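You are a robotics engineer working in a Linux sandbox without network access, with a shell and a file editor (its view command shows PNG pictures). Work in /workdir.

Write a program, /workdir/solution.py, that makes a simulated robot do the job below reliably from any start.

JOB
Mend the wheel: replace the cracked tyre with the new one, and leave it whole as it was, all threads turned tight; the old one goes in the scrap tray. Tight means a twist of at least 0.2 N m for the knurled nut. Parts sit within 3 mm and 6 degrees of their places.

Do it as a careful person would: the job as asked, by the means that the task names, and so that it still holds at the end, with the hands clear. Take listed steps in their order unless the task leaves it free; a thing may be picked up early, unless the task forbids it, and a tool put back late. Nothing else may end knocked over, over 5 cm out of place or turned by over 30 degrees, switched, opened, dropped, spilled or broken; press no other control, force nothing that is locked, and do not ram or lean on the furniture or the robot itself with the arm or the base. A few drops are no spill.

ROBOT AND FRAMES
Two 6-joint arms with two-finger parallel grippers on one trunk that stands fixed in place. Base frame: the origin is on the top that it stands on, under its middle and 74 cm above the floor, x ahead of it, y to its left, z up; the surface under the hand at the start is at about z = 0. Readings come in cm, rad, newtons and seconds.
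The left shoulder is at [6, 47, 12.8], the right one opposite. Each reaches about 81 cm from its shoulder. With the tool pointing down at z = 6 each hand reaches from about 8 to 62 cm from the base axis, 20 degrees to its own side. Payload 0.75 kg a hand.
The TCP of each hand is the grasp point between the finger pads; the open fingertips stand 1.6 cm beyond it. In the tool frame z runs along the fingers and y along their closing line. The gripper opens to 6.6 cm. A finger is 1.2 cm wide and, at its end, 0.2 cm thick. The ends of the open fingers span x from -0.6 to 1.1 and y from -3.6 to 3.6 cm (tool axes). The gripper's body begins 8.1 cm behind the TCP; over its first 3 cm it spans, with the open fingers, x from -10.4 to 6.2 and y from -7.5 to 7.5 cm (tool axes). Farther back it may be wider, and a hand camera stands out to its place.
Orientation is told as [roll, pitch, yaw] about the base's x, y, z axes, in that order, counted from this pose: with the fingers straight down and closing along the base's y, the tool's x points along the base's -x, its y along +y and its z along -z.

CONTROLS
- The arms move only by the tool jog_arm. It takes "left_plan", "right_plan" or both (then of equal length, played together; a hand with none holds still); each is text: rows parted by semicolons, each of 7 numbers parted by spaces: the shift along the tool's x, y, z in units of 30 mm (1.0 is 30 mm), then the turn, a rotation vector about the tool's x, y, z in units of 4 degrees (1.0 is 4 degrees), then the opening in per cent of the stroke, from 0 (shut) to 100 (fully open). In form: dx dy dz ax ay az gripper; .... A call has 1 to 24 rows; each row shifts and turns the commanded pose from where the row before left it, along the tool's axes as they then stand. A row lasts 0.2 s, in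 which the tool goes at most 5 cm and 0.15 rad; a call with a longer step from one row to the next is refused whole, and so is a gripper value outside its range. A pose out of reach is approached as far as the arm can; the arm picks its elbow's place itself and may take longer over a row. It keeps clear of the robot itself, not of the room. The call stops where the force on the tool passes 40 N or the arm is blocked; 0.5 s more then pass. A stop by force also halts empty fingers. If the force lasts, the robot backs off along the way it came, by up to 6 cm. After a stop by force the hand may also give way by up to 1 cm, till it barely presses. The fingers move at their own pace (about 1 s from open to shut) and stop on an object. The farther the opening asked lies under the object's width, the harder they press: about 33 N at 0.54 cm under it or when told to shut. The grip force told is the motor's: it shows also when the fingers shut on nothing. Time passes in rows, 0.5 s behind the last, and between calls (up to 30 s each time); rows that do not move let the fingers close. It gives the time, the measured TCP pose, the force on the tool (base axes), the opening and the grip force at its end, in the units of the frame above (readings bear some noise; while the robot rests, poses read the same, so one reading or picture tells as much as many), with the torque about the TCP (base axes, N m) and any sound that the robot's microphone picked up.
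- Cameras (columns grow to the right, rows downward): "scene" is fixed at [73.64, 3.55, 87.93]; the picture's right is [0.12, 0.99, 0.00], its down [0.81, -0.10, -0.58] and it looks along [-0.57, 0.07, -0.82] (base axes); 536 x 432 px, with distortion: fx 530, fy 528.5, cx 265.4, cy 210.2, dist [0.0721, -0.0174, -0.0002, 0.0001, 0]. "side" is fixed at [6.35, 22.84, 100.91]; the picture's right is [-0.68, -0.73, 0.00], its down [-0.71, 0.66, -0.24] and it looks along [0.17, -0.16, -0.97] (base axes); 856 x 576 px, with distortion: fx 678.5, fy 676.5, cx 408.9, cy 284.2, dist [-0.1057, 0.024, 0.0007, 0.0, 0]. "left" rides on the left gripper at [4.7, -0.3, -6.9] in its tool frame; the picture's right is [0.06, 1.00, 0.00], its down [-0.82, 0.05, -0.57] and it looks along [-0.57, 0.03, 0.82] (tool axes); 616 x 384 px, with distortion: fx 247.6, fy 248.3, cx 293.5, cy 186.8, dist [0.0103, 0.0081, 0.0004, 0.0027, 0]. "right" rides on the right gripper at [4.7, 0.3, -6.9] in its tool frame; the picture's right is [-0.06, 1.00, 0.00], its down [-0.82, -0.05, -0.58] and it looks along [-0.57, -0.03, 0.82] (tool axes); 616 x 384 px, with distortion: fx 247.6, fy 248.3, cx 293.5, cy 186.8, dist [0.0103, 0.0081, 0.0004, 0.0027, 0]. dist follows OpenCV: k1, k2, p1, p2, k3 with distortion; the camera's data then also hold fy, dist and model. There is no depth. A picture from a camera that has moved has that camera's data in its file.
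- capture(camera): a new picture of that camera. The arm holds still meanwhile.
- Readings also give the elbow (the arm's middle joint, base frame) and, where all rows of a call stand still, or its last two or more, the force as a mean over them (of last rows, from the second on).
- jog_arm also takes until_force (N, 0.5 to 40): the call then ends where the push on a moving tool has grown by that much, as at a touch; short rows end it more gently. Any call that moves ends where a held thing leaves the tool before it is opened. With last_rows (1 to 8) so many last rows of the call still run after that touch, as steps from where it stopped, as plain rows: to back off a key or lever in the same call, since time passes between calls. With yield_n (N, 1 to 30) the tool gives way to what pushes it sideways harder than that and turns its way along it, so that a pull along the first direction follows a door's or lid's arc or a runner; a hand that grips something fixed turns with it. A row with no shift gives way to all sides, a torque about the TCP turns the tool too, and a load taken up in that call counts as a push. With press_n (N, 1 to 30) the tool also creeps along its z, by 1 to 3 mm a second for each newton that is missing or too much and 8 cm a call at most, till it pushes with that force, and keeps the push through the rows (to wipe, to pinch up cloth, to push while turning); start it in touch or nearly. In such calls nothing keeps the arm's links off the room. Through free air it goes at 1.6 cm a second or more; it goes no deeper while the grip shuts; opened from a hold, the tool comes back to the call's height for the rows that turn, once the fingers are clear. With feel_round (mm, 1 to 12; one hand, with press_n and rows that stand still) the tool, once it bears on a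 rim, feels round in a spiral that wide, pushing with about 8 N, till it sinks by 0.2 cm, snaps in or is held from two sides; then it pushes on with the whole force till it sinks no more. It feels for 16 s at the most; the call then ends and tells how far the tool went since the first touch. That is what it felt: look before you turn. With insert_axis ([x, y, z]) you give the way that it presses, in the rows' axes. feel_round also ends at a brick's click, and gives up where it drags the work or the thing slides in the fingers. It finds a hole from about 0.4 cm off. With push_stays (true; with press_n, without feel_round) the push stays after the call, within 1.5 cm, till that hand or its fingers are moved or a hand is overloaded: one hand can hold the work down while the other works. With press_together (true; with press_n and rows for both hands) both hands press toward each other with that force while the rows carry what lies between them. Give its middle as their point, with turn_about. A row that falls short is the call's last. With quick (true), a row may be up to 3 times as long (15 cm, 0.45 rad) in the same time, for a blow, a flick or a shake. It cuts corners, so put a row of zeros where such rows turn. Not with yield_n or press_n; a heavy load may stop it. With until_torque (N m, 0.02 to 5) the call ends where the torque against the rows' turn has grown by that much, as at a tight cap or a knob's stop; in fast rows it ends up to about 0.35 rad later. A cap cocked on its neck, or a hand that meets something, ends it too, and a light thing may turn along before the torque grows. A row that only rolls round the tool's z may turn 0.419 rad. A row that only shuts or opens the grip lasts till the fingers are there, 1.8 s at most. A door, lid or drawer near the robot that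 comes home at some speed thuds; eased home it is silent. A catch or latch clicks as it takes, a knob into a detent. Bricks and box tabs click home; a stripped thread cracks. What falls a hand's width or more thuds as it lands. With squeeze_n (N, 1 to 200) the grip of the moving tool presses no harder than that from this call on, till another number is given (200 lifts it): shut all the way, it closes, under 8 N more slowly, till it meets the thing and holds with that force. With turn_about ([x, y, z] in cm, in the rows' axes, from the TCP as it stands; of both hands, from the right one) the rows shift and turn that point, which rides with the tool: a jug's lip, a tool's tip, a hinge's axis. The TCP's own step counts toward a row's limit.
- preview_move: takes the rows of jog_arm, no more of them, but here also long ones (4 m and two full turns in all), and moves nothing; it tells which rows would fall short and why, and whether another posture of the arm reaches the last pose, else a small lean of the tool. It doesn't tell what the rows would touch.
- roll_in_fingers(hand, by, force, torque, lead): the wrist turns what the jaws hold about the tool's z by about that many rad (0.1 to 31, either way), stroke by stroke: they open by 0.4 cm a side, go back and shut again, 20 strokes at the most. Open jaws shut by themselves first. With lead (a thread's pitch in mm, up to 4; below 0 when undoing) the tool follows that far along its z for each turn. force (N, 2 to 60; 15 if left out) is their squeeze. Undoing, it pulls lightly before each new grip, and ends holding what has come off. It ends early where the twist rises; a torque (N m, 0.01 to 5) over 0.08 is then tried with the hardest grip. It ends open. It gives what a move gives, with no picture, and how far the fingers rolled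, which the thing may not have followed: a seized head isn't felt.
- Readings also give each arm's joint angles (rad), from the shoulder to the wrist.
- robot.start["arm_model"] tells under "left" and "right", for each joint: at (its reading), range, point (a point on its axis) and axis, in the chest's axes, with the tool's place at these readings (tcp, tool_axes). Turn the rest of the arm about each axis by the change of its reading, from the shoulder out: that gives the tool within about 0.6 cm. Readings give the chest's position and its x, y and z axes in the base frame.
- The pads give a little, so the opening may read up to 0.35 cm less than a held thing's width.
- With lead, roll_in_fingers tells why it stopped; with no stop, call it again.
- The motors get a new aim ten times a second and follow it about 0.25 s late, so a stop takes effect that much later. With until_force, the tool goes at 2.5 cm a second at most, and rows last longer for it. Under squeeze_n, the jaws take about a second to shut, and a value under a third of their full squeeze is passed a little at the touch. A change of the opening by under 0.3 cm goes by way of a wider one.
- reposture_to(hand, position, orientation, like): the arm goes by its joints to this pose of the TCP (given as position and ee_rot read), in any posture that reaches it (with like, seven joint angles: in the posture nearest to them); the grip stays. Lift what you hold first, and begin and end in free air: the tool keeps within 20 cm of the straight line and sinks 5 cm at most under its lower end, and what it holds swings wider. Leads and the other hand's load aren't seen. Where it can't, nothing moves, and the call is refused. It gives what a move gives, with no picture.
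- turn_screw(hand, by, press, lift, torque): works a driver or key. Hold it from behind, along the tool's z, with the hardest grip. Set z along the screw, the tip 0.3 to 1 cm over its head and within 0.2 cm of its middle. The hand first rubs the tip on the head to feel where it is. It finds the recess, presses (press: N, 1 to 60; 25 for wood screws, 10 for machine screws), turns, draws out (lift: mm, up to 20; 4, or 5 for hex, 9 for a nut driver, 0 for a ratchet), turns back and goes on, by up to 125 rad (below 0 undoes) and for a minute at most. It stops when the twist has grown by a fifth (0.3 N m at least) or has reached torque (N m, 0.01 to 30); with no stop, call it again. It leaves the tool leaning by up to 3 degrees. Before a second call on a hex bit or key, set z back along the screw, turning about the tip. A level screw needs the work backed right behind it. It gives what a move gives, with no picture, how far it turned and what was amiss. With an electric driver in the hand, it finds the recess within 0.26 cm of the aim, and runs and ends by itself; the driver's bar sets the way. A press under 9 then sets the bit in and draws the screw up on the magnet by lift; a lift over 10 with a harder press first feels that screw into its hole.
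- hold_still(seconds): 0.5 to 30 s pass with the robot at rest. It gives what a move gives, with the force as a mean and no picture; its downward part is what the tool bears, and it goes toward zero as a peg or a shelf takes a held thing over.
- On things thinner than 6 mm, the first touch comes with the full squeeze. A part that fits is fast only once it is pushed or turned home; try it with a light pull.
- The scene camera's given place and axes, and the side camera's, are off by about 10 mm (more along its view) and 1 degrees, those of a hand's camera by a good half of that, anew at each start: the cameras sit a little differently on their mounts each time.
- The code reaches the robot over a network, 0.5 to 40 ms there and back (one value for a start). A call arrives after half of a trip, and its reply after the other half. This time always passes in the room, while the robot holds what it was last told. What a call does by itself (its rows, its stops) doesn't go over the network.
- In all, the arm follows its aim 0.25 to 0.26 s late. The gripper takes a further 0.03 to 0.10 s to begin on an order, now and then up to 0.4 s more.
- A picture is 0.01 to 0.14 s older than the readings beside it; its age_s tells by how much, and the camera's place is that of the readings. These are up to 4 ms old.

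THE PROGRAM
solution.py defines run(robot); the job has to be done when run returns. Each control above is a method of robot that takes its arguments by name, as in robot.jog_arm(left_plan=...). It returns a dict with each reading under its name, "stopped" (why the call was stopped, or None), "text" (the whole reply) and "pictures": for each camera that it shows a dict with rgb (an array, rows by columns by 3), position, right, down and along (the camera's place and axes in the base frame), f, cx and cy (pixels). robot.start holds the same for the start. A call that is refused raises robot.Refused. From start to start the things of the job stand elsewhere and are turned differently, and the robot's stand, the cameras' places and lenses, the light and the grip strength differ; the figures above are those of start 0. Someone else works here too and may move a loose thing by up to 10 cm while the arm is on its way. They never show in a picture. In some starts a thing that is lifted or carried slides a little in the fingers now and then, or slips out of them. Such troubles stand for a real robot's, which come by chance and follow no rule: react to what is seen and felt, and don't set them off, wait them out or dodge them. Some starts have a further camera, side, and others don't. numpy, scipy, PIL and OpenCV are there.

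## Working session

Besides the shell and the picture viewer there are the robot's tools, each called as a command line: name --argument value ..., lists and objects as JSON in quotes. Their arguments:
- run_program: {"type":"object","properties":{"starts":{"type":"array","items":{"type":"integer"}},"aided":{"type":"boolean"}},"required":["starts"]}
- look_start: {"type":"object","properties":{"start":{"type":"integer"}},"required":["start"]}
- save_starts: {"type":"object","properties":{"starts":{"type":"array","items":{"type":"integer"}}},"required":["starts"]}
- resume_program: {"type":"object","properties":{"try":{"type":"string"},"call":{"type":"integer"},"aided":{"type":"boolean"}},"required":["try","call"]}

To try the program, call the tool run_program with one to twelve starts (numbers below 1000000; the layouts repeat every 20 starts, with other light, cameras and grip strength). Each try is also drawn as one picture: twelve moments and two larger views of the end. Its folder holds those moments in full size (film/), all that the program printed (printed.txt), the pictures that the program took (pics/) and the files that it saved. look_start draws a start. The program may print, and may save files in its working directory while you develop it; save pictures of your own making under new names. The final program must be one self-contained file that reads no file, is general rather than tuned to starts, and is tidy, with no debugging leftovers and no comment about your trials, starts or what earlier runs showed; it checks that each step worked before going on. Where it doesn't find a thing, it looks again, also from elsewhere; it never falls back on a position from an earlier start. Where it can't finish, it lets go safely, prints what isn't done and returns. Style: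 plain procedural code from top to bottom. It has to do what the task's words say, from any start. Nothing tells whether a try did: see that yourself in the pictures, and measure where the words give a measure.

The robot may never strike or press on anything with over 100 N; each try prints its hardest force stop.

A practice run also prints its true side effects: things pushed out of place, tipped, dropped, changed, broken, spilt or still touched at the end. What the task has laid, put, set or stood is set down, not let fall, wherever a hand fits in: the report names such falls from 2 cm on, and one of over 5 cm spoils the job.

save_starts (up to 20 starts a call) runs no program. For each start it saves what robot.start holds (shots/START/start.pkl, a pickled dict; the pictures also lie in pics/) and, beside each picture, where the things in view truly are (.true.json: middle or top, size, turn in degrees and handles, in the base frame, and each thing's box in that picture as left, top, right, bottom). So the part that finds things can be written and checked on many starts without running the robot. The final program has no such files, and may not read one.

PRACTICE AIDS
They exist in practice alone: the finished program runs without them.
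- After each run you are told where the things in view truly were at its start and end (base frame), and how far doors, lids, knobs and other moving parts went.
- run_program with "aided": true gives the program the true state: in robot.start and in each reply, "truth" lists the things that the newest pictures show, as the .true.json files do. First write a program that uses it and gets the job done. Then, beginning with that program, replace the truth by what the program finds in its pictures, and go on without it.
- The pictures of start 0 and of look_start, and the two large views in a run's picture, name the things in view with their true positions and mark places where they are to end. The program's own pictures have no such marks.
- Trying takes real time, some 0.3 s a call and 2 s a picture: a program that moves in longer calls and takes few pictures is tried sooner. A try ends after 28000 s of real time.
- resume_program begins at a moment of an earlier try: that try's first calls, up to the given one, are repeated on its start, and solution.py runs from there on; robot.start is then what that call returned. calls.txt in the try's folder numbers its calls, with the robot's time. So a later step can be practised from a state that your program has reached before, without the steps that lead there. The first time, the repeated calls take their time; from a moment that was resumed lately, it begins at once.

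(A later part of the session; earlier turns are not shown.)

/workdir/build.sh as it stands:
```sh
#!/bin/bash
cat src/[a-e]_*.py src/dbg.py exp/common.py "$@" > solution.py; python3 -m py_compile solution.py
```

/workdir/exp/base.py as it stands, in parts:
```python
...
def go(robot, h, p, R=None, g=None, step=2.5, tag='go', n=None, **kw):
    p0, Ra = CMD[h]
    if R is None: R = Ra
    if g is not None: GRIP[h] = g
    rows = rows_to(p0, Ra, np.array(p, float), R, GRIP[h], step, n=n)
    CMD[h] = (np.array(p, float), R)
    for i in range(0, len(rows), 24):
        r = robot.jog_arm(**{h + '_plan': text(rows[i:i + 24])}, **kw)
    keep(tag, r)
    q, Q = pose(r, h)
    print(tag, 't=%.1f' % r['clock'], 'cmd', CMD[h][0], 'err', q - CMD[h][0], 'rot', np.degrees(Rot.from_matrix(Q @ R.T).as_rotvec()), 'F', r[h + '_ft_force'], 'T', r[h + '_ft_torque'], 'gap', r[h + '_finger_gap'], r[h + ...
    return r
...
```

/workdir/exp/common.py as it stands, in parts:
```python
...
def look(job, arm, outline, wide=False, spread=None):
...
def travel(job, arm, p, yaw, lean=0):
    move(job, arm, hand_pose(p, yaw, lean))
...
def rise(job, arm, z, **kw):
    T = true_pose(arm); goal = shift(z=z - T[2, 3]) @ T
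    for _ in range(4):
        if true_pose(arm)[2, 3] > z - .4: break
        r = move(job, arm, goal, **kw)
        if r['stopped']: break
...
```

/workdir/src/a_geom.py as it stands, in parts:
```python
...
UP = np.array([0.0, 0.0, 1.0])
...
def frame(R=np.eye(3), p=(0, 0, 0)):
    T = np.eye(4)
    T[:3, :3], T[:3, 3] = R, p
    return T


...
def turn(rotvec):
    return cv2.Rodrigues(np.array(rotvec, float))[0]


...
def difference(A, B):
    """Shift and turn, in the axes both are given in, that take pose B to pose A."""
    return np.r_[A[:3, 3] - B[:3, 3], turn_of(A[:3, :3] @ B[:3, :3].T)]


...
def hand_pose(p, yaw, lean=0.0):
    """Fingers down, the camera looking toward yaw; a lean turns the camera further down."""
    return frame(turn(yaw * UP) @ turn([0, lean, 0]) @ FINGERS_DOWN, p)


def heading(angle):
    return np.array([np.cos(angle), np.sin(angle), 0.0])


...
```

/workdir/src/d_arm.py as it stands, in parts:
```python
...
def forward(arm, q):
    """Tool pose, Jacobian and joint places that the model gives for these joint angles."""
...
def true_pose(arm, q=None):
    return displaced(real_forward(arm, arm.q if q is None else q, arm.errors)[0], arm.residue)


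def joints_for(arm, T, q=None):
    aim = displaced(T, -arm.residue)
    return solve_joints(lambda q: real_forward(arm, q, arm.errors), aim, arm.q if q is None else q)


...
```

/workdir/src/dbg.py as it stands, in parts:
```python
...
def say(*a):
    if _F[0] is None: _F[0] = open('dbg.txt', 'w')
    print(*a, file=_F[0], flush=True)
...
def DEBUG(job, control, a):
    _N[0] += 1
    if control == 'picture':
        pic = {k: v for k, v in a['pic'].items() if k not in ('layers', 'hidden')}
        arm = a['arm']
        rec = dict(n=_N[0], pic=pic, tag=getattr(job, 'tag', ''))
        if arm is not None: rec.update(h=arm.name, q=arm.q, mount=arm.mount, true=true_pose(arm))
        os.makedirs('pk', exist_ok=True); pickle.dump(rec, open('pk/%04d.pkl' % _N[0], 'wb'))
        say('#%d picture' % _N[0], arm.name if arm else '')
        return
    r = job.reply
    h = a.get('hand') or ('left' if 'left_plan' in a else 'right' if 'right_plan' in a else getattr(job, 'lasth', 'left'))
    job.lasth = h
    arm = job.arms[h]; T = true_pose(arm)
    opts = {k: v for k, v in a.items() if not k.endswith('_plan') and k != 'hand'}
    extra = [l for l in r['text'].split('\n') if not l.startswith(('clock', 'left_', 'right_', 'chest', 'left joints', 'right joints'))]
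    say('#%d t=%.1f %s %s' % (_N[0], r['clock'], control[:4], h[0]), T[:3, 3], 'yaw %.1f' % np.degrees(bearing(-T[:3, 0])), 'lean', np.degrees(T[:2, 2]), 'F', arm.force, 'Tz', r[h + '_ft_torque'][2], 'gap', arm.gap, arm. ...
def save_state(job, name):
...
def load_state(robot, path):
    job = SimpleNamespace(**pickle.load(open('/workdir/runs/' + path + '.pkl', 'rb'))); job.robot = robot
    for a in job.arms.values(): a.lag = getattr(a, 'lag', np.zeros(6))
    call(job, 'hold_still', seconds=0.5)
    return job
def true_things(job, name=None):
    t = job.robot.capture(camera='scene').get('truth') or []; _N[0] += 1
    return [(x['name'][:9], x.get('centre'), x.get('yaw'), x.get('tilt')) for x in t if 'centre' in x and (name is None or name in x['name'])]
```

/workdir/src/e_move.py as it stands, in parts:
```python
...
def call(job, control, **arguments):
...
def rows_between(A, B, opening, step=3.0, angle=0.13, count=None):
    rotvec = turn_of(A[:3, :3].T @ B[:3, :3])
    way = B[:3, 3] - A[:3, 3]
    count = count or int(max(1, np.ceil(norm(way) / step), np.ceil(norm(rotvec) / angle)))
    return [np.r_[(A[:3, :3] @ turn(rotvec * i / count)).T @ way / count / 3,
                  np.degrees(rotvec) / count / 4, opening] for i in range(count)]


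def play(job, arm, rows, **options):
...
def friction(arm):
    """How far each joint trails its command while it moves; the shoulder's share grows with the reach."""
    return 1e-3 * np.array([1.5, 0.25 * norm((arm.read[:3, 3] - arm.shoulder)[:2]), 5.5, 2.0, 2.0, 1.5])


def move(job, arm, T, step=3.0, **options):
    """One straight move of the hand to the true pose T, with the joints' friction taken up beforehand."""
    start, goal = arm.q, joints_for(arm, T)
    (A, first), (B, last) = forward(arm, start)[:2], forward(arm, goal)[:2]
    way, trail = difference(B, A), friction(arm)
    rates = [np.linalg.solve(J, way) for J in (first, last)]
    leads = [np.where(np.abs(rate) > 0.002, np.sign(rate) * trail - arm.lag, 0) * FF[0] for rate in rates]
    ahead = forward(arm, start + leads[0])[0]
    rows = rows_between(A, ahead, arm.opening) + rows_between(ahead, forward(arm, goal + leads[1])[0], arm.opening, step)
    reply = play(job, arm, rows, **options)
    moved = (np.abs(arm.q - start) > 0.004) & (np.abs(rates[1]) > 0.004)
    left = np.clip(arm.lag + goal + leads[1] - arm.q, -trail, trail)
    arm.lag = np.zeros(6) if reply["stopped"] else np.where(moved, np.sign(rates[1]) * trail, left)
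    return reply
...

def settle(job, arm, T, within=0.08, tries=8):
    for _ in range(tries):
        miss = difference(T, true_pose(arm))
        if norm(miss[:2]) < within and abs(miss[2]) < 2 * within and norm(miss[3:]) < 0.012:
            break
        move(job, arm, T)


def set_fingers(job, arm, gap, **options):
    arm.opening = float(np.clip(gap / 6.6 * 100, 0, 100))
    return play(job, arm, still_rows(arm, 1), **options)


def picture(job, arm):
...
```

```bash
cd /workdir && python3 - <<'EOF'
s=open('src/e_move.py').read()
old=s[s.index('def move('):s.index('def settle')]
new='''def move(job, arm, T, step=3.0, touching=False, **options):
    """One straight move of the hand to the true pose T, with the joints' friction taken up beforehand.

    In free air what the hand falls short is made good by the next move. While touching it is not:
    the soft arm then presses in step with how far its aim lies beyond what it touches.
    """
    before, goal = arm.q, joints_for(arm, T)
    (A, first), (B, last) = forward(arm, arm.aim)[:2], forward(arm, goal)[:2]
    way, trail = difference(B, A), friction(arm)
    rates = [np.linalg.solve(J, way) for J in (first, last)]
    leads = [np.where(np.abs(rate) > 0.002, np.sign(rate) * trail - arm.lag, 0) for rate in rates]
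    ahead, end = forward(arm, arm.aim + leads[0])[0], forward(arm, goal + leads[1])[0]
    reply = play(job, arm, rows_between(A, ahead, arm.opening) + rows_between(ahead, end, arm.opening, step),
                 **options)
    if reply["stopped"]:
        arm.aim, arm.lag = arm.q, np.zeros(6)
    elif touching:
        arm.aim, arm.lag = goal, arm.lag + leads[1]
    else:
        moved = (np.abs(arm.q - before) > 0.004) & (np.abs(rates[1]) > 0.004)
        left = np.clip(arm.lag + leads[1] + goal - arm.q, -trail, trail)
        arm.aim, arm.lag = arm.q, np.where(moved, np.sign(rates[1]) * trail, left)
    return reply


'''
open('src/e_move.py','w').write(s.replace(old,new))
s=open('src/dbg.py').read()
s=s.replace("    call(job, 'hold_still', seconds=0.5)\n","    call(job, 'hold_still', seconds=0.5)\n    for a in job.arms.values(): a.aim = getattr(a, 'aim', a.q)\n")
s=s.replace("arm.grip_force, opts or '', r['stopped'] or '', ' | '.join(extra))","arm.grip_force, opts or '', ' | '.join(l for l in extra if not l.startswith('stops so far')))")
s=s.replace("'Tz', r[h + '_ft_torque'][2]","'T', r[h + '_ft_torque']")
open('src/dbg.py','w').write(s)
EOF
cat > exp/e8.py <<'EOF'

def run(robot):
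    job = load_state(robot, '010_start7/open')
    W = job.wheel[:3, 3]
    arm = job.arms['left']
    for deg, inward, tilt, step in ((60, 0, 0, .3), (180, 0, 0, .3), (60, .15, 2, .3), (60, 0, 0, 1.5)):
        say('=====', deg, inward, tilt, step)
        a = np.radians(deg); yaw = a - np.pi / 2 if deg == 60 else a + np.pi / 2
        g = W + 6.6 * heading(a)
        arm.opening = 3.8 / 6.6 * 100
        travel(job, arm, g + 15 * UP, yaw); settle(job, arm, hand_pose(g + 12 * UP, yaw), .15, 4)
        look(job, arm, old_outline)
        G = hand_pose(g + 7.8 * UP, yaw)
        settle(job, arm, G, .08, 6)
        set_fingers(job, arm, 0, squeeze_n=200)
        def at(dz, inward, tilt): return frame(turn(np.radians(tilt) * np.cross(UP, heading(a))) @ G[:3, :3], G[:3, 3] + dz * UP - inward * heading(a))
        for dz in (1.5, 3, 4.5) if step < 1 else (4.5,):
            move(job, arm, at(dz, inward, tilt), step, True); say('   aim', at(dz, inward, tilt)[:3, 3], true_things(job, 'crack'))
        if true_pose(arm)[2, 3] > 10.9:
            settle(job, arm, at(4, 0, 0), .08, 6); picture(job, arm); say(true_things(job, 'crack'))
        for dz in (2.5, 1, -.5):
            move(job, arm, at(dz, 0, 0), .3, True); say('   aim', at(dz, 0, 0)[:3, 3], true_things(job, 'crack'))
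        set_fingers(job, arm, 3.8)
        travel(job, arm, g + 15 * UP, yaw); say(true_things(job, 'crack'))
EOF
./build.sh exp/e8.py
```

```text
(no output)
```

resume_program --try "010_start7" --call 234 --aided true

```text
start 7: the program ran to its end; ended at 429 s after 107 calls; force stops 0; side effects: none; picture: runs/014_start7/film.png
truly, at the start (base frame, cm): new tyre middle [23.5, -26.5, 1.5], turned 144.0 degrees; clamp plate middle [26.5, 5.5, 9.9], turned -90.0 degrees; knurled nut middle [30.5, 5.5, 10.7], turned -90.0 degrees; knurled nut middle [24.5, 9.0, 10.7], turned -90.0 degrees; knurled nut middle [24.5, 2.0, 10.7], turned -90.0 degrees; cracked tyre middle [26.5, 5.5, 7.3], turned -90.0 degrees; scrap top [29.0, 33.5, 0.4], turned -90.0 degrees; scrap tray middle [29.0, 33.5, 1.5], turned -90.0 degrees; leaflet middle [53.3, 6.0, 13.3], turned -86.0 degrees
truly, at the end (base frame, cm): new tyre middle [23.5, -26.5, 1.5], turned 144.0 degrees; clamp plate middle [0.0, 26.0, 1.1], turned -84.0 degrees; knurled nut middle [7.9, 18.8, 1.4], turned -62.0 degrees; knurled nut middle [11.7, 21.5, 1.4], turned -49.0 degrees; cracked tyre middle [26.5, 5.5, 7.3], turned -81.0 degrees; scrap top [29.0, 33.5, 0.4], turned -90.0 degrees; leaflet middle [53.3, 6.0, 13.3], turned -86.0 degrees; scrap tray middle [29.0, 33.5, 1.5], turned -90.0 degrees
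```

```bash
cd /workdir && cut -c1-200 runs/014_start7/dbg.txt
```

```text
#1 t=334.9 hold l [21.49 15.79 16.72] yaw -63.9 lean [-0.15  0.2 ] F [ 1.  -1.  -2.5] T [-0.11, -0.05, -0.01] gap 6.6 0.1 {'seconds': 0.5} 
===== 60 0 0 0.3
#2 t=336.6 jog_ l [29.95 11.28 15.52] yaw -30.1 lean [ 0.25 -0.59] F [-2.8  3.6 -1.6] T [-0.09, -0.06, -0.06] gap 3.79 0.0  
#3 t=337.8 jog_ l [29.75 11.05 12.02] yaw -29.9 lean [-0.13 -0.14] F [-0.2 -0.4  1.9] T [0.08, 0.07, 0.04] gap 3.79 0.1  
#4 t=338.7 jog_ l [29.72 11.07 11.92] yaw -29.9 lean [-0.17  0.02] F [ 2.5 -3.3 -0.9] T [0.01, 0.03, -0.02] gap 3.79 0.1  
#5 t=339.6 jog_ l [29.79 11.18 11.9 ] yaw -30.0 lean [0.1  0.26] F [ 2.4 -4.6  0.5] T [-0.03, 0.07, 0.02] gap 3.79 0.1  
#6 picture left
   look 47 1.00 [-0.03  0.02 -0.02  0.    0.   -0.  ]
#7 t=340.9 jog_ l [29.84 11.31  7.94] yaw -30.2 lean [ 0.27 -0.05] F [-0.3 -0.4  1.2] T [0.12, 0.04, -0.02] gap 3.79 0.1  
#8 t=341.9 jog_ l [29.74 11.27  7.71] yaw -30.0 lean [-0.14  0.06] F [-2.2  3.5 -1.1] T [0.05, -0.03, 0.01] gap 3.79 0.1  
#9 t=342.8 jog_ l [29.84 11.21  7.72] yaw -29.9 lean [-0.07 -0.05] F [-3.3  4.1  0.4] T [0.02, -0.04, -0.03] gap 3.79 0.1  
#10 t=343.7 jog_ l [29.99 11.14  7.72] yaw -29.3 lean [ 0.15 -0.41] F [-0.9  1.4  2.8] T [0.08, 0.11, 0.13] gap 1.88 33.2 {'squeeze_n': 200} 
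#11 t=345.6 jog_ l [30.01 11.17  8.41] yaw -28.8 lean [-0.13  0.42] F [  3.1  -6.1 -13.8] T [0.44, -0.21, 0.23] gap 1.89 32.7  
   aim [29.8  11.22  9.3 ] [('cracked t', [26.5, 5.6, 7.7], -91.0, 3)]
#13 t=347.6 jog_ l [29.92 11.1   9.14] yaw -28.9 lean [-0.5   1.03] F [  6.2 -11.1 -16.9] T [0.51, -0.41, 0.3] gap 1.96 33.3  
   aim [29.8  11.22 10.8 ] [('cracked t', [26.5, 5.4, 8.1], -91.0, 7)]
#15 t=349.3 jog_ l [29.83 10.96  9.87] yaw -28.2 lean [-0.77  1.34] F [  9.3 -18.9 -25.4] T [0.89, -0.45, 0.39] gap 2.01 33.0  
   aim [29.8  11.22 12.3 ] [('cracked t', [26.5, 5.3, 8.5], -90.0, 11)]
#17 t=351.5 jog_ l [29.9  11.14  9.32] yaw -29.0 lean [-0.53  0.97] F [ 4.3 -5.4 -1.8] T [0.18, -0.1, 0.12] gap 1.92 33.1  
   aim [29.8  11.22 10.3 ] [('cracked t', [26.5, 5.5, 8.3], -91.0, 6)]
#19 t=353.4 jog_ l [29.96 11.2   8.58] yaw -29.3 lean [-0.03  0.42] F [ 0.7 -1.2 -1.9] T [0.25, -0.08, 0.03] gap 1.89 32.7  
   aim [29.8  11.22  8.8 ] [('cracked t', [26.5, 5.5, 7.8], -91.0, 4)]
#21 t=355.4 jog_ l [30.09 11.22  7.83] yaw -29.3 lean [ 0.19 -0.12] F [-1.4  2.7 14.3] T [0.21, 0.03, 0.05] gap 1.88 33.4  
   aim [29.8  11.22  7.3 ] [('cracked t', [26.5, 5.6, 7.3], -92.0, 0)]
#23 t=356.5 jog_ l [30.03 11.18  7.4 ] yaw -29.6 lean [ 0.12 -0.06] F [0.  0.8 8.1] T [0.01, 0.13, -0.01] gap 3.73 0.0  
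#24 t=357.9 jog_ l [29.8  11.27 14.81] yaw -30.0 lean [ 0.11 -0.22] F [ 0.3 -0.6 -1.9] T [-0.07, -0.07, -0.04] gap 3.8 0.0  
[('cracked t', [26.5, 5.6, 7.3], -92.0, 0)]
===== 180 0 0 0.3
#26 t=360.4 jog_ l [20.08  5.41 15.05] yaw -89.6 lean [0.15 0.4 ] F [-1.9  5.2 -0.6] T [-0.09, -0.01, 0.0] gap 3.8 0.0  
#27 t=361.5 jog_ l [19.89  5.49 12.17] yaw -90.0 lean [ 0.33 -0.13] F [ 0.1 -1.2  1.5] T [0.08, 0.03, 0.03] gap 3.8 0.1  
#28 picture left
   look 54 0.93 [-0.01 -0.2   0.12 -0.25  0.2  -0.  ]
#29 t=362.8 jog_ l [19.79  5.44  7.65] yaw -90.1 lean [-0.25  0.04] F [-0.4 -0.7  1.9] T [0.07, 0.06, 0.03] gap 3.8 0.0  
#30 t=363.7 jog_ l [19.89  5.45  7.64] yaw -90.4 lean [0.05 0.03] F [ 1.5 -5.2 -0.4] T [0.11, 0.08, 0.01] gap 3.8 0.1  
#31 t=365.0 jog_ l [19.93  5.47  7.65] yaw -90.4 lean [ 0.06 -0.09] F [ 1.1 -5.5  0.5] T [0.07, 0.05, -0.07] gap 2.02 33.4 {'squeeze_n': 200} 
#32 t=366.9 jog_ l [19.91  5.44  8.38] yaw -92.1 lean [-0.32  0.41] F [  4.8 -10.2 -12.8] T [-0.07, 0.39, -0.39] gap 1.99 33.3  
   aim [19.9  5.5  9.3] [('cracked t', [26.5, 5.6, 7.8], -93.0, 4)]
#34 t=368.7 jog_ l [19.96  5.35  9.41] yaw -92.7 lean [-0.34  0.76] F [  7.3 -14.  -18.3] T [-0.04, 0.83, -0.59] gap 2.05 32.9  
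   aim [19.9  5.5 10.8] [('cracked t', [26.6, 5.4, 8.4], -93.0, 9)]
#36 t=370.4 jog_ l [19.98  5.42 11.28] yaw -93.0 lean [-0.29  0.49] F [  5.6 -10.9 -15.9] T [-0.02, 0.68, -0.57] gap 2.09 33.0  
   aim [19.9  5.5 12.3] [('cracked t', [26.6, 5.4, 10.2], -94.0, 9)]
#38 t=371.4 jog_ l [19.97  5.44 11.22] yaw -92.4 lean [-0.31  0.47] F [ 3.5 -7.9 -4.7] T [0.05, 0.34, -0.35] gap 2.09 33.2  
#39 t=372.3 jog_ l [19.95  5.47 11.12] yaw -91.8 lean [-0.22  0.51] F [  6.5 -14.5 -10.2] T [0.09, 0.79, -0.66] gap 2.07 33.6  
#40 t=373.3 jog_ l [19.96  5.47 11.17] yaw -90.9 lean [-0.16  0.47] F [  6.9 -12.6 -17.7] T [0.01, 0.72, -0.81] gap 2.12 32.7  
#41 t=374.2 jog_ l [19.99  5.46 11.3 ] yaw -90.1 lean [-0.15  0.63] F [  8.9 -16.8 -20.6] T [0.03, 0.91, -0.83] gap 2.15 32.8  
#42 t=375.1 jog_ l [19.99  5.48 11.32] yaw -89.9 lean [-0.04  0.54] F [ 10.1 -25.7 -16.5] T [0.18, 0.91, -0.77] gap 2.16 32.7  
#43 t=376.1 jog_ l [19.98  5.48 11.3 ] yaw -89.7 lean [0.06 0.56] F [ 12.7 -29.5 -16.9] T [0.14, 0.86, -0.79] gap 2.16 32.8  
#44 picture left
[('cracked t', [26.6, 5.5, 10.3], -93.0, 8)]
#46 t=378.2 jog_ l [19.98  5.58 11.06] yaw -88.5 lean [ 0.5  -0.64] F [  9.5 -18.3 -12. ] T [0.2, 0.62, -0.55] gap 2.14 33.1  
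   aim [19.9  5.5 10.3] [('cracked t', [26.6, 5.6, 10.2], -93.0, 5)]
#48 t=380.0 jog_ l [19.52  5.7  11.23] yaw -85.0 lean [ 0.79 -1.89] F [ 0.7 -2.2 -0.9] T [0.05, 0.17, 0.04] gap 2.03 32.7  
   aim [19.9  5.5  8.8] [('cracked t', [26.1, 6.7, 10.7], -84.0, 4)]
#50 t=381.7 jog_ l [19.53  5.53 10.53] yaw -84.9 lean [ 1.01 -2.95] F [-0.4  1.7  4.4] T [-0.03, -0.12, 0.09] gap 1.98 32.7  
   aim [19.9  5.5  7.3] [('cracked t', [26.1, 6.7, 10.2], -84.0, 3)]
#52 t=382.7 jog_ l [19.56  5.49 10.35] yaw -85.0 lean [ 1.01 -2.91] F [-0.1  0.   2.6] T [0.13, 0.03, -0.01] gap 3.8 0.0  
#53 t=384.0 jog_ l [19.25  6.1  17.91] yaw -85.5 lean [ 1.1  -2.88] F [ 0.5 -1.1 -1.4] T [-0.12, 0.05, -0.03] gap 3.8 0.0  
[('cracked t', [26.1, 6.8, 9.2], -86.0, 19)]
===== 60 0.15 2 0.3
#55 t=386.4 jog_ l [29.81 11.2  15.12] yaw -29.9 lean [-0.39  0.07] F [-2.6  4.6 -1. ] T [0.06, -0.01, 0.0] gap 3.8 0.0  
#56 t=387.5 jog_ l [29.87 11.23 12.01] yaw -29.9 lean [-0.27  0.17] F [ 0.2 -0.6  1.9] T [0.06, 0.1, 0.03] gap 3.8 0.0  
#57 picture left
   look 9 0.19 [-0.13 -0.31  0.04  0.31 -0.14 -0.  ]
#58 t=388.6 jog_ l [29.96 11.22  7.72] yaw -29.7 lean [-0.02 -0.09] F [ 0.  -0.3  1.3] T [0.11, 0.06, 0.01] gap 3.8 0.0  
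#59 t=389.7 jog_ l [29.71 11.22  7.61] yaw -29.9 lean [-0.09  0.02] F [ 1.5 -4.8 -1.8] T [-0.07, 0.02, 0.0] gap 3.8 0.1  
#60 t=390.6 jog_ l [29.63 11.2   7.74] yaw -30.3 lean [0.03 0.07] F [ 1.6 -1.1 -1.8] T [-0.14, -0.03, -0.01] gap 3.8 0.1  
#61 t=391.5 jog_ l [29.69 11.2   7.9 ] yaw -30.5 lean [-0.02  0.08] F [-0.1 -0.3 -3.8] T [-0.11, -0.1, -0.04] gap 3.8 0.0  
#62 t=392.5 jog_ l [29.75 11.21  7.93] yaw -30.1 lean [0.11 0.28] F [ 0.3 -2.9 -1.3] T [0.09, 0.12, 0.02] gap 3.8 0.0  
#63 t=393.6 jog_ l [30.23 11.53  8.14] yaw -29.7 lean [ 0.22 -0.06] F [1.2 1.2 0.3] T [-0.44, 0.22, -0.15] gap 2.21 33.4 {'squeeze_n': 200} 
#64 t=395.3 jog_ l [29.77 11.16  8.84] yaw -30.0 lean [-1.22 -1.29] F [ 0.9 -0.7 -6.3] T [0.07, -0.23, -0.01] gap 2.06 33.0  
   aim [29.73 11.09  9.3 ] [('cracked t', [25.8, 6.2, 9.8], -87.0, 17)]
#66 t=397.1 jog_ l [29.69 11.2  10.35] yaw -30.1 lean [-1.27 -1.32] F [-0.1 -0.8 -6.6] T [0.09, -0.27, -0.02] gap 2.07 32.9  
   aim [29.73 11.09 10.8 ] [('cracked t', [25.7, 6.3, 11.3], -87.0, 17)]
#68 t=398.8 jog_ l [29.68 11.19 11.8 ] yaw -30.0 lean [-1.08 -1.48] F [ 1.2 -0.9 -5.8] T [0.03, -0.17, 0.0] gap 2.07 33.1  
   aim [29.73 11.09 12.3 ] [('cracked t', [25.7, 6.3, 12.8], -86.0, 17)]
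#70 t=399.8 jog_ l [29.79 11.36 11.7 ] yaw -30.0 lean [ 0.06 -0.13] F [-2.5  3.7 -4.1] T [0.09, -0.13, -0.02] gap 2.07 32.6  
#71 t=400.7 jog_ l [29.86 11.27 11.69] yaw -29.6 lean [-0.07  0.21] F [-2.9  4.9 -3.4] T [0.05, -0.15, -0.01] gap 2.07 33.1  
#72 t=401.6 jog_ l [29.76 11.26 11.75] yaw -29.9 lean [0.12 0.44] F [ 0.8 -0.7 -6.3] T [0.07, -0.18, -0.01] gap 2.07 33.1  
#73 picture left
[('cracked t', [25.8, 6.3, 12.5], -87.0, 16)]
#75 t=403.4 jog_ l [29.8  11.09 10.63] yaw -30.2 lean [ 0.2  -0.16] F [ 0.8 -0.6 -1.7] T [0.29, -0.07, 0.0] gap 2.07 33.2  
   aim [29.8  11.22 10.3 ] [('cracked t', [25.8, 6.2, 11.4], -87.0, 17)]
#77 t=405.1 jog_ l [29.76 11.18  9.02] yaw -30.3 lean [ 0.15 -0.13] F [-0.2 -0.3 -1.3] T [0.3, -0.1, 0.0] gap 2.07 33.4  
   aim [29.8  11.22  8.8 ] [('cracked t', [25.7, 6.2, 9.8], -87.0, 17)]
#79 t=406.9 jog_ l [29.85 11.12  8.42] yaw -30.8 lean [ 0.36 -0.69] F [-5.4  9.7 15.3] T [-0.35, 0.13, -0.15] gap 2.04 32.7  
   aim [29.8  11.22  7.3 ] [('cracked t', [25.7, 6.2, 9.3], -88.0, 19)]
#81 t=407.9 jog_ l [29.8  10.89  7.69] yaw -30.4 lean [ 0.06 -0.48] F [0.4 0.5 2.6] T [0.15, 0.04, 0.02] gap 3.75 0.1  
#82 t=409.2 jog_ l [29.73 11.01 15.29] yaw -30.7 lean [ 0.08 -0.59] F [-0.1 -0.1 -1.9] T [-0.16, 0.0, -0.01] gap 3.75 0.0  
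[('cracked t', [25.7, 5.7, 8.9], -84.0, 15)]
===== 60 0 0 1.5
#84 t=410.1 jog_ l [29.88 11.24 15.22] yaw -29.9 lean [-0.08 -0.23] F [ 0.3 -0.1  1.2] T [-0.09, -0.03, -0.01] gap 3.75 0.1  
#85 t=411.3 jog_ l [29.8  11.39 12.12] yaw -29.7 lean [-0.09  0.27] F [0.3 0.1 2.5] T [0.13, 0.0, 0.02] gap 3.75 0.1  
#86 t=412.3 jog_ l [29.8  11.35 11.82] yaw -29.8 lean [-0.18  0.33] F [0.3 0.  2.1] T [0.13, 0.08, 0.01] gap 3.75 0.1  
#87 picture left
   look 2 0.04 [ 0.03  0.02  0.01 -0.02  0.02  0.  ]
#88 t=413.5 jog_ l [29.79 11.07  7.62] yaw -30.0 lean [ 0.11 -0.23] F [0.5 0.3 1.7] T [0.12, -0.01, 0.02] gap 3.77 0.6  
#89 t=414.4 jog_ l [29.65 11.26  7.6 ] yaw -30.1 lean [-0.28  0.38] F [ 2.1 -3.  -2.3] T [-0.17, -0.04, 0.0] gap 3.75 0.1  
#90 t=415.3 jog_ l [29.69 11.3   7.64] yaw -30.1 lean [-0.07  0.53] F [ 1.7 -1.5 -1.7] T [-0.02, 0.09, 0.0] gap 3.75 0.1  
#91 t=416.2 jog_ l [29.73 11.25  7.76] yaw -30.1 lean [-0.21  0.13] F [ 1.6 -3.1 -1.5] T [0.12, 0.01, 0.01] gap 3.75 0.2  
#92 t=417.4 jog_ l [29.45 11.09  7.78] yaw -31.8 lean [0.05 0.03] F [ 0.6 -0.4  0.3] T [0.22, -0.14, -0.18] gap 1.8 32.9 {'squeeze_n': 200} 
#93 t=418.9 jog_ l [29.87 11.29 11.93] yaw -30.3 lean [0.15 0.27] F [ 1.7 -0.4 -5.6] T [0.08, -0.14, -0.01] gap 1.8 32.6  
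   aim [29.8  11.22 12.3 ] [('cracked t', [26.8, 5.6, 13.3], -79.0, 12)]
#95 t=419.9 jog_ l [29.95 11.24 11.77] yaw -30.2 lean [ 0.42 -0.07] F [ 0.3 -0.6 -0.4] T [0.3, -0.02, -0.01] gap 1.8 32.8  
#96 t=420.8 jog_ l [29.85 11.22 11.79] yaw -30.1 lean [ 0.11 -0.03] F [-2.2  2.7 -4.1] T [0.2, -0.16, -0.04] gap 1.8 33.2  
#97 picture left
[('cracked t', [26.8, 5.6, 13.1], -78.0, 12)]
#99 t=422.6 jog_ l [29.83 11.25 10.56] yaw -29.9 lean [-0.01 -0.04] F [ 0.1  0.  -1.4] T [0.35, -0.11, 0.01] gap 1.8 32.5  
   aim [29.8  11.22 10.3 ] [('cracked t', [26.8, 5.6, 11.9], -78.0, 11)]
#101 t=424.3 jog_ l [30.03 11.1   9.42] yaw -29.4 lean [ 0.26 -0.64] F [ 1.6 -0.6  3.3] T [0.23, 0.29, 0.04] gap 1.76 32.8  
   aim [29.8  11.22  8.8 ] [('cracked t', [26.9, 5.5, 11.1], -79.0, 9)]
#103 t=426.1 jog_ l [29.79 11.11  7.58] yaw -29.5 lean [-0.04 -0.19] F [-0.7 -0.7 -0.3] T [0.24, 0.0, 0.03] gap 1.67 33.3  
   aim [29.8  11.22  7.3 ] [('cracked t', [26.5, 5.5, 9.2], -82.0, 2)]
#105 t=427.2 jog_ l [29.79 11.11  7.57] yaw -29.9 lean [-0.12 -0.17] F [-1.6  1.6  0.6] T [-0.09, -0.07, -0.04] gap 3.77 0.0  
#106 t=428.6 jog_ l [29.75 11.21 15.3 ] yaw -29.9 lean [-0.09 -0.22] F [ 0.4 -1.  -2.2] T [-0.08, -0.09, -0.01] gap 3.77 0.0  
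[('cracked t', [26.5, 5.5, 7.3], -81.0, 0)]
```

```bash
cd /workdir && cat > exp/e8.py <<'EOF'

def run(robot):
    job = load_state(robot, '010_start7/open')
    W = job.wheel[:3, 3]
    arm = job.arms['left']
    for deg, off, follow, tilt, sq in ((60, .3, 0, 0, 200), (60, .5, 0, 0, 200), (60, .3, 1, 0, 200), (60, .3, 0, 2, 200), (180, .3, 0, 0, 200), (180, .3, 1, 2, 200)):
        say('=====', deg, off, follow, tilt, sq)
        a = np.radians(deg); yaw = a - np.pi / 2 if deg == 60 else a + np.pi / 2
        g = W + 6.6 * heading(a) + off * heading(yaw)
        arm.opening = 3.8 / 6.6 * 100
        if norm(true_pose(arm)[:2, 3] - g[:2]) > 2:
            rise(job, arm, 15)
            travel(job, arm, g + 15 * UP, yaw); settle(job, arm, hand_pose(g + 12 * UP, yaw), .15, 4)
        G = hand_pose(g + 7.8 * UP, yaw)
        settle(job, arm, G, .08, 6)
        set_fingers(job, arm, 0, squeeze_n=sq)
        if follow:
            for _ in range(2):
                G = true_pose(arm); move(job, arm, G, touching=True)
        def at(dz, tilt): return frame(turn(np.radians(tilt) * np.cross(UP, heading(a))) @ G[:3, :3], G[:3, 3] + dz * UP)
        for dz, t in ((1.2, tilt), (2.2, tilt), (0, 0)):
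            move(job, arm, at(dz, t), .3, True); say('   aim', at(dz, t)[:3, 3], true_things(job, 'crack'))
        set_fingers(job, arm, 3.8)
EOF
./build.sh exp/e8.py
```

```text
(no output)
```

resume_program --try "010_start7" --call 234 --aided true

```text
start 7: the program ran to its end; ended at 418 s after 85 calls; force stops 0; side effects: none; picture: runs/015_start7/film.png
truly, at the start (base frame, cm): new tyre middle [23.5, -26.5, 1.5], turned 144.0 degrees; clamp plate middle [26.5, 5.5, 9.9], turned -90.0 degrees; knurled nut middle [30.5, 5.5, 10.7], turned -90.0 degrees; knurled nut middle [24.5, 9.0, 10.7], turned -90.0 degrees; knurled nut middle [24.5, 2.0, 10.7], turned -90.0 degrees; cracked tyre middle [26.5, 5.5, 7.3], turned -90.0 degrees; scrap top [29.0, 33.5, 0.4], turned -90.0 degrees; scrap tray middle [29.0, 33.5, 1.5], turned -90.0 degrees; leaflet middle [53.3, 6.0, 13.3], turned -86.0 degrees
truly, at the end (base frame, cm): new tyre middle [23.5, -26.5, 1.5], turned 144.0 degrees; clamp plate middle [0.0, 26.0, 1.1], turned -84.0 degrees; knurled nut middle [7.9, 18.8, 1.4], turned -62.0 degrees; knurled nut middle [11.7, 15.6, 1.4], turned -61.0 degrees; knurled nut middle [11.7, 21.5, 1.4], turned -49.0 degrees; cracked tyre middle [26.4, 5.5, 7.3], turned -94.0 degrees; scrap top [29.0, 33.5, 0.4], turned -90.0 degrees; scrap tray middle [29.0, 33.5, 1.5], turned -90.0 degrees; leaflet middle [53.3, 6.0, 13.3], turned -86.0 degrees
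```

```bash
cd /workdir && cut -c1-200 runs/015_start7/dbg.txt
```

```text
#1 t=334.9 hold l [21.49 15.79 16.72] yaw -63.9 lean [-0.15  0.2 ] F [ 1.  -1.  -2.5] T [-0.11, -0.05, -0.01] gap 6.6 0.1 {'seconds': 0.5} 
===== 60 0.3 0 0 200
#2 t=336.6 jog_ l [30.19 11.1  15.52] yaw -30.1 lean [ 0.08 -0.7 ] F [-2.9  3.6 -1.6] T [-0.08, -0.08, -0.06] gap 3.79 0.0  
#3 t=337.8 jog_ l [30.   10.9  12.03] yaw -29.9 lean [-0.23 -0.36] F [-0.2 -0.4  1.9] T [0.08, 0.08, 0.04] gap 3.79 0.1  
#4 t=338.7 jog_ l [30.05 11.01 11.9 ] yaw -29.9 lean [0.12 0.18] F [-0.1  1.3  0.2] T [-0.11, 0.0, -0.03] gap 3.79 0.1  
#5 t=339.8 jog_ l [30.15 10.97  7.76] yaw -29.6 lean [-0.03  0.31] F [0.1 0.2 1.9] T [0.11, 0.05, 0.03] gap 3.79 0.0  
#6 t=340.8 jog_ l [29.94 11.1   7.53] yaw -30.1 lean [-0.07  0.15] F [ 2.8 -5.3 -1.4] T [0.12, 0.05, -0.01] gap 3.79 0.1  
#7 t=341.7 jog_ l [29.95 11.14  7.78] yaw -30.2 lean [-0.05 -0.07] F [ 1.1 -1.9 -3.6] T [-0.02, -0.07, 0.02] gap 3.79 0.1  
#8 t=342.6 jog_ l [30.09 11.03  7.98] yaw -30.1 lean [ 0.08 -0.42] F [-3.3  4.   0.3] T [-0.09, -0.01, 0.01] gap 3.79 0.1  
#9 t=343.6 jog_ l [30.15 11.11  7.91] yaw -29.7 lean [ 0.13 -0.04] F [-2.6  4.5  0.8] T [-0.13, -0.05, 0.01] gap 3.79 0.1  
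#10 t=344.5 jog_ l [30.15 11.08  7.86] yaw -30.1 lean [-0.12  0.28] F [-1.9  4.7 -1.1] T [-0.08, -0.1, -0.03] gap 3.79 0.1  
#11 t=345.4 jog_ l [30.13 11.05  7.85] yaw -29.4 lean [-0.07  0.27] F [-0.1  0.8  1.2] T [0.06, 0.07, 0.13] gap 1.89 33.5 {'squeeze_n': 200} 
#12 t=346.9 jog_ l [30.19 11.06  8.55] yaw -29.9 lean [0.03 0.04] F [ 2.7 -2.8 -5.7] T [0.03, -0.15, -0.02] gap 1.91 33.0  
   aim [30.06 11.07  9.  ] [('cracked t', [26.4, 5.6, 7.9], -92.0, 1)]
#14 t=348.5 jog_ l [30.18 11.07  9.39] yaw -29.7 lean [-0.04  0.36] F [ 1.1 -1.4 -7.2] T [0.11, -0.17, 0.08] gap 1.91 33.6  
   aim [30.06 11.07 10.  ] [('cracked t', [26.5, 5.6, 8.7], -91.0, 1)]
#16 t=350.9 jog_ l [30.27 10.99  7.88] yaw -30.0 lean [0.12 0.02] F [1.  0.5 1.4] T [-0.11, 0.08, 0.0] gap 1.9 32.9  
   aim [30.06 11.07  7.8 ] [('cracked t', [26.5, 5.5, 7.3], -92.0, 0)]
#18 t=351.8 jog_ l [30.26 11.    7.85] yaw -30.2 lean [ 0.1  -0.04] F [-0.1  0.4  0.8] T [0.04, 0.01, -0.02] gap 3.77 0.1  
===== 60 0.5 0 0 200
#19 t=353.3 jog_ l [30.22 10.99  7.71] yaw -30.1 lean [ 0.05 -0.26] F [ 0.9 -1.4  4.4] T [0.17, 0.07, 0.06] gap 1.86 32.6 {'squeeze_n': 200} 
#20 t=355.1 jog_ l [30.23 11.08  8.45] yaw -30.0 lean [-0.23  0.5 ] F [ 1.3 -0.5 -6.8] T [0.0, -0.12, 0.01] gap 1.86 32.7  
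   aim [30.23 10.97  9.  ] [('cracked t', [26.5, 5.6, 8.0], -92.0, 1)]
#22 t=356.6 jog_ l [30.24 11.01  9.45] yaw -30.1 lean [-0.27  0.47] F [ 1.  -0.3 -5.7] T [0.08, -0.17, 0.0] gap 1.86 32.9  
   aim [30.23 10.97 10.  ] [('cracked t', [26.5, 5.6, 9.0], -92.0, 1)]
#24 t=359.0 jog_ l [30.4  10.95  7.81] yaw -29.9 lean [-0.13  0.28] F [-1.3  1.1  1.8] T [0.03, 0.04, -0.07] gap 1.86 32.7  
   aim [30.23 10.97  7.8 ] [('cracked t', [26.6, 5.5, 7.4], -92.0, 1)]
#26 t=359.9 jog_ l [30.36 10.85  7.81] yaw -29.9 lean [-0.14  0.03] F [-0.4 -0.5  2. ] T [0.12, 0.04, -0.01] gap 3.77 0.0  
===== 60 0.3 1 0 200
#27 t=360.9 jog_ l [30.18 10.9   7.8 ] yaw -30.2 lean [-0.06 -0.08] F [ 3.4 -5.5  0.1] T [0.14, 0.03, 0.01] gap 3.77 0.1  
#28 t=361.8 jog_ l [30.02 10.97  7.87] yaw -30.1 lean [ 0.21 -0.15] F [ 2.6 -6.1 -0.6] T [0.05, 0.11, 0.05] gap 3.77 0.1  
#29 t=362.7 jog_ l [29.96 11.05  7.83] yaw -30.1 lean [ 0.22 -0.15] F [ 3.2 -4.6 -1.6] T [-0.07, -0.06, -0.01] gap 3.77 0.1  
#30 t=363.6 jog_ l [29.98 11.16  7.84] yaw -30.0 lean [-0.04 -0.14] F [-1.2  2.   0. ] T [0.05, -0.05, -0.01] gap 3.77 0.1  
#31 t=364.6 jog_ l [30.15 11.2   7.8 ] yaw -30.0 lean [-0.02  0.23] F [-2.3  4.6  0.4] T [-0.15, -0.06, -0.04] gap 3.77 0.0  
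#32 t=365.5 jog_ l [30.14 11.08  7.82] yaw -29.9 lean [-0.11  0.09] F [-3.4  4.3 -0.8] T [-0.08, -0.1, -0.06] gap 3.77 0.0  
#33 t=366.6 jog_ l [30.12 11.03  7.82] yaw -29.7 lean [-0.3 -0. ] F [-3.1  3.9  1. ] T [-0.1, -0.23, 0.0] gap 1.89 33.0 {'squeeze_n': 200} 
#34 t=367.6 jog_ l [30.13 11.03  7.82] yaw -29.7 lean [-0.3  -0.01] F [-3.7  5.3 -0.9] T [-0.14, -0.25, -0.03] gap 1.89 33.1  
#35 t=368.5 jog_ l [30.13 11.03  7.82] yaw -29.6 lean [-0.31  0.  ] F [-2.   3.3 -0.1] T [-0.02, -0.28, -0.04] gap 1.89 32.7  
#36 t=370.2 jog_ l [30.06 11.12  8.41] yaw -29.8 lean [-0.88  0.79] F [ 0.3 -0.2 -6.2] T [0.09, -0.18, -0.02] gap 1.89 33.1  
   aim [30.13 11.03  9.02] [('cracked t', [26.5, 5.6, 7.9], -92.0, 1)]
#38 t=371.8 jog_ l [30.03 11.15  9.48] yaw -29.8 lean [-0.84  0.79] F [ 1.5 -1.  -6.7] T [0.06, -0.22, 0.0] gap 1.89 32.8  
   aim [30.13 11.03 10.02] [('cracked t', [26.5, 5.6, 8.9], -92.0, 1)]
#40 t=374.1 jog_ l [30.13 11.05  7.87] yaw -29.8 lean [-0.45  0.33] F [0.4 0.7 1.7] T [0.05, -0.04, -0.09] gap 1.89 33.6  
   aim [30.13 11.03  7.82] [('cracked t', [26.6, 5.5, 7.3], -92.0, 0)]
#42 t=375.1 jog_ l [30.15 10.94  7.88] yaw -29.8 lean [-0.44 -0.01] F [0.2 0.4 2.4] T [0.12, 0.01, -0.03] gap 3.76 0.1  
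===== 60 0.3 0 2 200
#43 t=376.0 jog_ l [30.24 11.02  7.87] yaw -29.7 lean [-0.1   0.14] F [ 2.5 -5.1 -1.1] T [0.01, 0.09, 0.03] gap 3.76 0.1  
#44 t=377.0 jog_ l [30.05 11.15  7.69] yaw -30.0 lean [-0.08  0.14] F [ 3.  -5.6 -0.7] T [0.11, -0.02, 0.0] gap 3.76 0.0  
#45 t=377.9 jog_ l [29.96 11.02  7.82] yaw -30.3 lean [ 0.12 -0.1 ] F [ 0.2 -0.7 -2.7] T [-0.04, 0.02, 0.0] gap 3.76 0.1  
#46 t=378.8 jog_ l [29.99 10.98  7.85] yaw -30.3 lean [ 0.17 -0.26] F [-1.   1.   0.3] T [0.1, 0.11, 0.01] gap 3.76 0.1  
#47 t=379.7 jog_ l [29.99 11.    7.85] yaw -29.9 lean [ 0.2  -0.14] F [-1.6  2.3 -0.5] T [-0.1, 0.01, 0.04] gap 3.76 0.2  
#48 t=380.7 jog_ l [30.06 11.08  7.95] yaw -30.0 lean [-0.04  0.11] F [-3.   3.7  0.1] T [-0.08, -0.1, 0.01] gap 3.76 0.1  
#49 t=381.8 jog_ l [30.18 11.06  7.96] yaw -30.0 lean [-0.14  0.02] F [-3.2  5.1  0. ] T [-0.16, -0.12, -0.04] gap 1.86 32.9 {'squeeze_n': 200} 
#50 t=383.3 jog_ l [30.1  11.17  8.58] yaw -29.9 lean [-1.39 -1.17] F [ 1.2 -3.1 -5.4] T [0.27, -0.16, 0.0] gap 1.86 32.9  
   aim [30.06 11.07  9.  ] [('cracked t', [26.5, 5.6, 8.1], -92.0, 2)]
#52 t=384.9 jog_ l [30.08 11.19  9.44] yaw -30.0 lean [-1.45 -1.24] F [ 0.5 -0.2 -6.6] T [0.07, -0.22, 0.01] gap 1.86 33.5  
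   aim [30.06 11.07 10.  ] [('cracked t', [26.5, 5.7, 9.0], -92.0, 2)]
#54 t=387.2 jog_ l [30.2  11.14  7.96] yaw -29.8 lean [-0.04 -0.02] F [ 1.4 -0.2  8.5] T [0.2, 0.36, 0.02] gap 1.86 33.4  
   aim [30.06 11.07  7.8 ] [('cracked t', [26.6, 5.6, 7.3], -93.0, 0)]
#56 t=388.2 jog_ l [30.1  11.1   7.89] yaw -29.8 lean [0.15 0.01] F [-0.3  0.   1.7] T [0.06, 0.05, 0.01] gap 3.77 0.1  
===== 180 0.3 0 0 200
#57 t=389.5 jog_ l [30.08 11.01 15.01] yaw -29.9 lean [0.13 0.08] F [-0.6  0.  -1.7] T [-0.13, 0.0, -0.04] gap 3.77 0.0  
#58 t=392.1 jog_ l [19.98  5.29 15.04] yaw -89.9 lean [0.34 0.16] F [-0.6  4.4 -1.3] T [0.14, 0.04, 0.01] gap 3.77 0.1  
#59 t=393.3 jog_ l [19.83  5.13 12.01] yaw -90.1 lean [0.36 0.41] F [ 0.5 -0.7  2.5] T [0.17, 0.09, -0.01] gap 3.77 0.1  
#60 t=394.4 jog_ l [19.73  5.04  8.  ] yaw -90.1 lean [ 0.04 -0.21] F [-1.4 -0.1  1.5] T [0.13, -0.03, -0.01] gap 3.77 0.1  
#61 t=395.4 jog_ l [19.85  5.2   7.68] yaw -90.1 lean [ 0.06 -0.21] F [ 0.2 -1.4  1.3] T [0.15, -0.02, 0.01] gap 3.77 0.0  
#62 t=396.5 jog_ l [20.    5.28  7.63] yaw -89.7 lean [ 0.06 -0.2 ] F [0.1 0.6 5.2] T [0.03, 0.01, 0.11] gap 1.97 32.7 {'squeeze_n': 200} 
#63 t=398.2 jog_ l [19.92  5.34  8.27] yaw -89.8 lean [-0.4   0.63] F [-0.3 -1.2 -6.6] T [-0.1, 0.12, -0.01] gap 1.97 33.5  
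   aim [19.9  5.2  9. ] [('cracked t', [26.5, 5.6, 7.8], -94.0, 1)]
#65 t=399.8 jog_ l [19.95  5.39  9.26] yaw -90.1 lean [-0.55  0.65] F [ 0.6 -1.  -5.7] T [-0.11, 0.14, -0.02] gap 1.97 33.2  
   aim [19.9  5.2 10. ] [('cracked t', [26.5, 5.6, 8.8], -94.0, 1)]
#67 t=402.1 jog_ l [20.02  5.19  7.76] yaw -89.5 lean [-0.36  0.02] F [-1.2  1.   3.3] T [0.15, -0.21, 0.09] gap 1.96 32.2  
   aim [19.9  5.2  7.8] [('cracked t', [26.5, 5.4, 7.3], -94.0, 0)]
#69 t=403.1 jog_ l [20.04  5.13  7.59] yaw -89.8 lean [-0.27 -0.29] F [ 0.6 -1.   1.5] T [0.1, 0.07, 0.01] gap 3.79 0.1  
===== 180 0.3 1 2 200
#70 t=404.0 jog_ l [20.04  5.15  7.57] yaw -89.8 lean [-0.22 -0.23] F [-0.7 -1.5  0.8] T [0.15, 0.04, 0.03] gap 3.79 0.0  
#71 t=404.9 jog_ l [20.15  5.31  7.59] yaw -89.9 lean [-0.17  0.17] F [ 2.1 -3.9 -1.4] T [-0.15, 0.04, 0.0] gap 3.79 0.1  
#72 t=405.9 jog_ l [19.87  5.35  7.69] yaw -90.0 lean [-0.19  0.41] F [ 0.9 -3.5 -1.9] T [-0.15, -0.01, 0.02] gap 3.79 0.1  
#73 t=406.8 jog_ l [19.74  5.31  7.78] yaw -89.9 lean [0.14 0.33] F [ 0.5 -1.2 -1.9] T [0.03, 0.06, 0.01] gap 3.79 0.0  
#74 t=407.7 jog_ l [19.8   5.11  7.82] yaw -90.5 lean [ 0.23 -0.23] F [ 0.1 -1.3 -2.2] T [0.09, -0.02, 0.02] gap 3.79 0.1  
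#75 t=408.7 jog_ l [19.96  5.13  7.98] yaw -89.8 lean [-0.13 -0.27] F [-0.6  0.6 -2.1] T [-0.12, -0.09, -0.03] gap 3.79 0.1  
#76 t=409.8 jog_ l [19.96  5.15  8.01] yaw -89.5 lean [-0.19 -0.26] F [ 0.   0.7 -0.1] T [-0.07, 0.07, 0.0] gap 1.93 32.6 {'squeeze_n': 200} 
#77 t=410.7 jog_ l [19.96  5.15  8.03] yaw -89.6 lean [-0.25 -0.27] F [0.6 0.4 0.8] T [-0.1, 0.01, 0.01] gap 1.93 33.0  
#78 t=411.6 jog_ l [19.97  5.16  8.01] yaw -89.5 lean [-0.25 -0.26] F [0.3 0.4 0.3] T [-0.12, 0.07, -0.05] gap 1.93 32.9  
#79 t=413.4 jog_ l [19.88  5.18  8.89] yaw -89.3 lean [ 1.18 -0.26] F [ 1.4 -2.  -5.5] T [-0.09, 0.26, -0.01] gap 1.93 33.5  
   aim [19.96  5.15  9.23] [('cracked t', [26.4, 5.4, 8.4], -94.0, 1)]
#81 t=414.9 jog_ l [19.9   5.25  9.83] yaw -89.2 lean [ 1.13 -0.15] F [ 0.2 -1.5 -6. ] T [-0.17, 0.2, -0.01] gap 1.93 32.8  
   aim [19.96  5.15 10.23] [('cracked t', [26.4, 5.5, 9.3], -94.0, 1)]
#83 t=417.3 jog_ l [19.94  5.29  8.1 ] yaw -89.4 lean [-0.13 -0.37] F [-0.2 -0.3 -1.2] T [0.14, 0.19, -0.02] gap 1.93 33.2  
   aim [19.96  5.15  8.03] [('cracked t', [26.4, 5.5, 7.4], -94.0, 0)]
#85 t=418.2 jog_ l [19.99  5.3   8.04] yaw -89.4 lean [-0.58 -0.52] F [-0.2  1.3  0.5] T [0.06, 0.03, 0.0] gap 3.76 0.1  
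```

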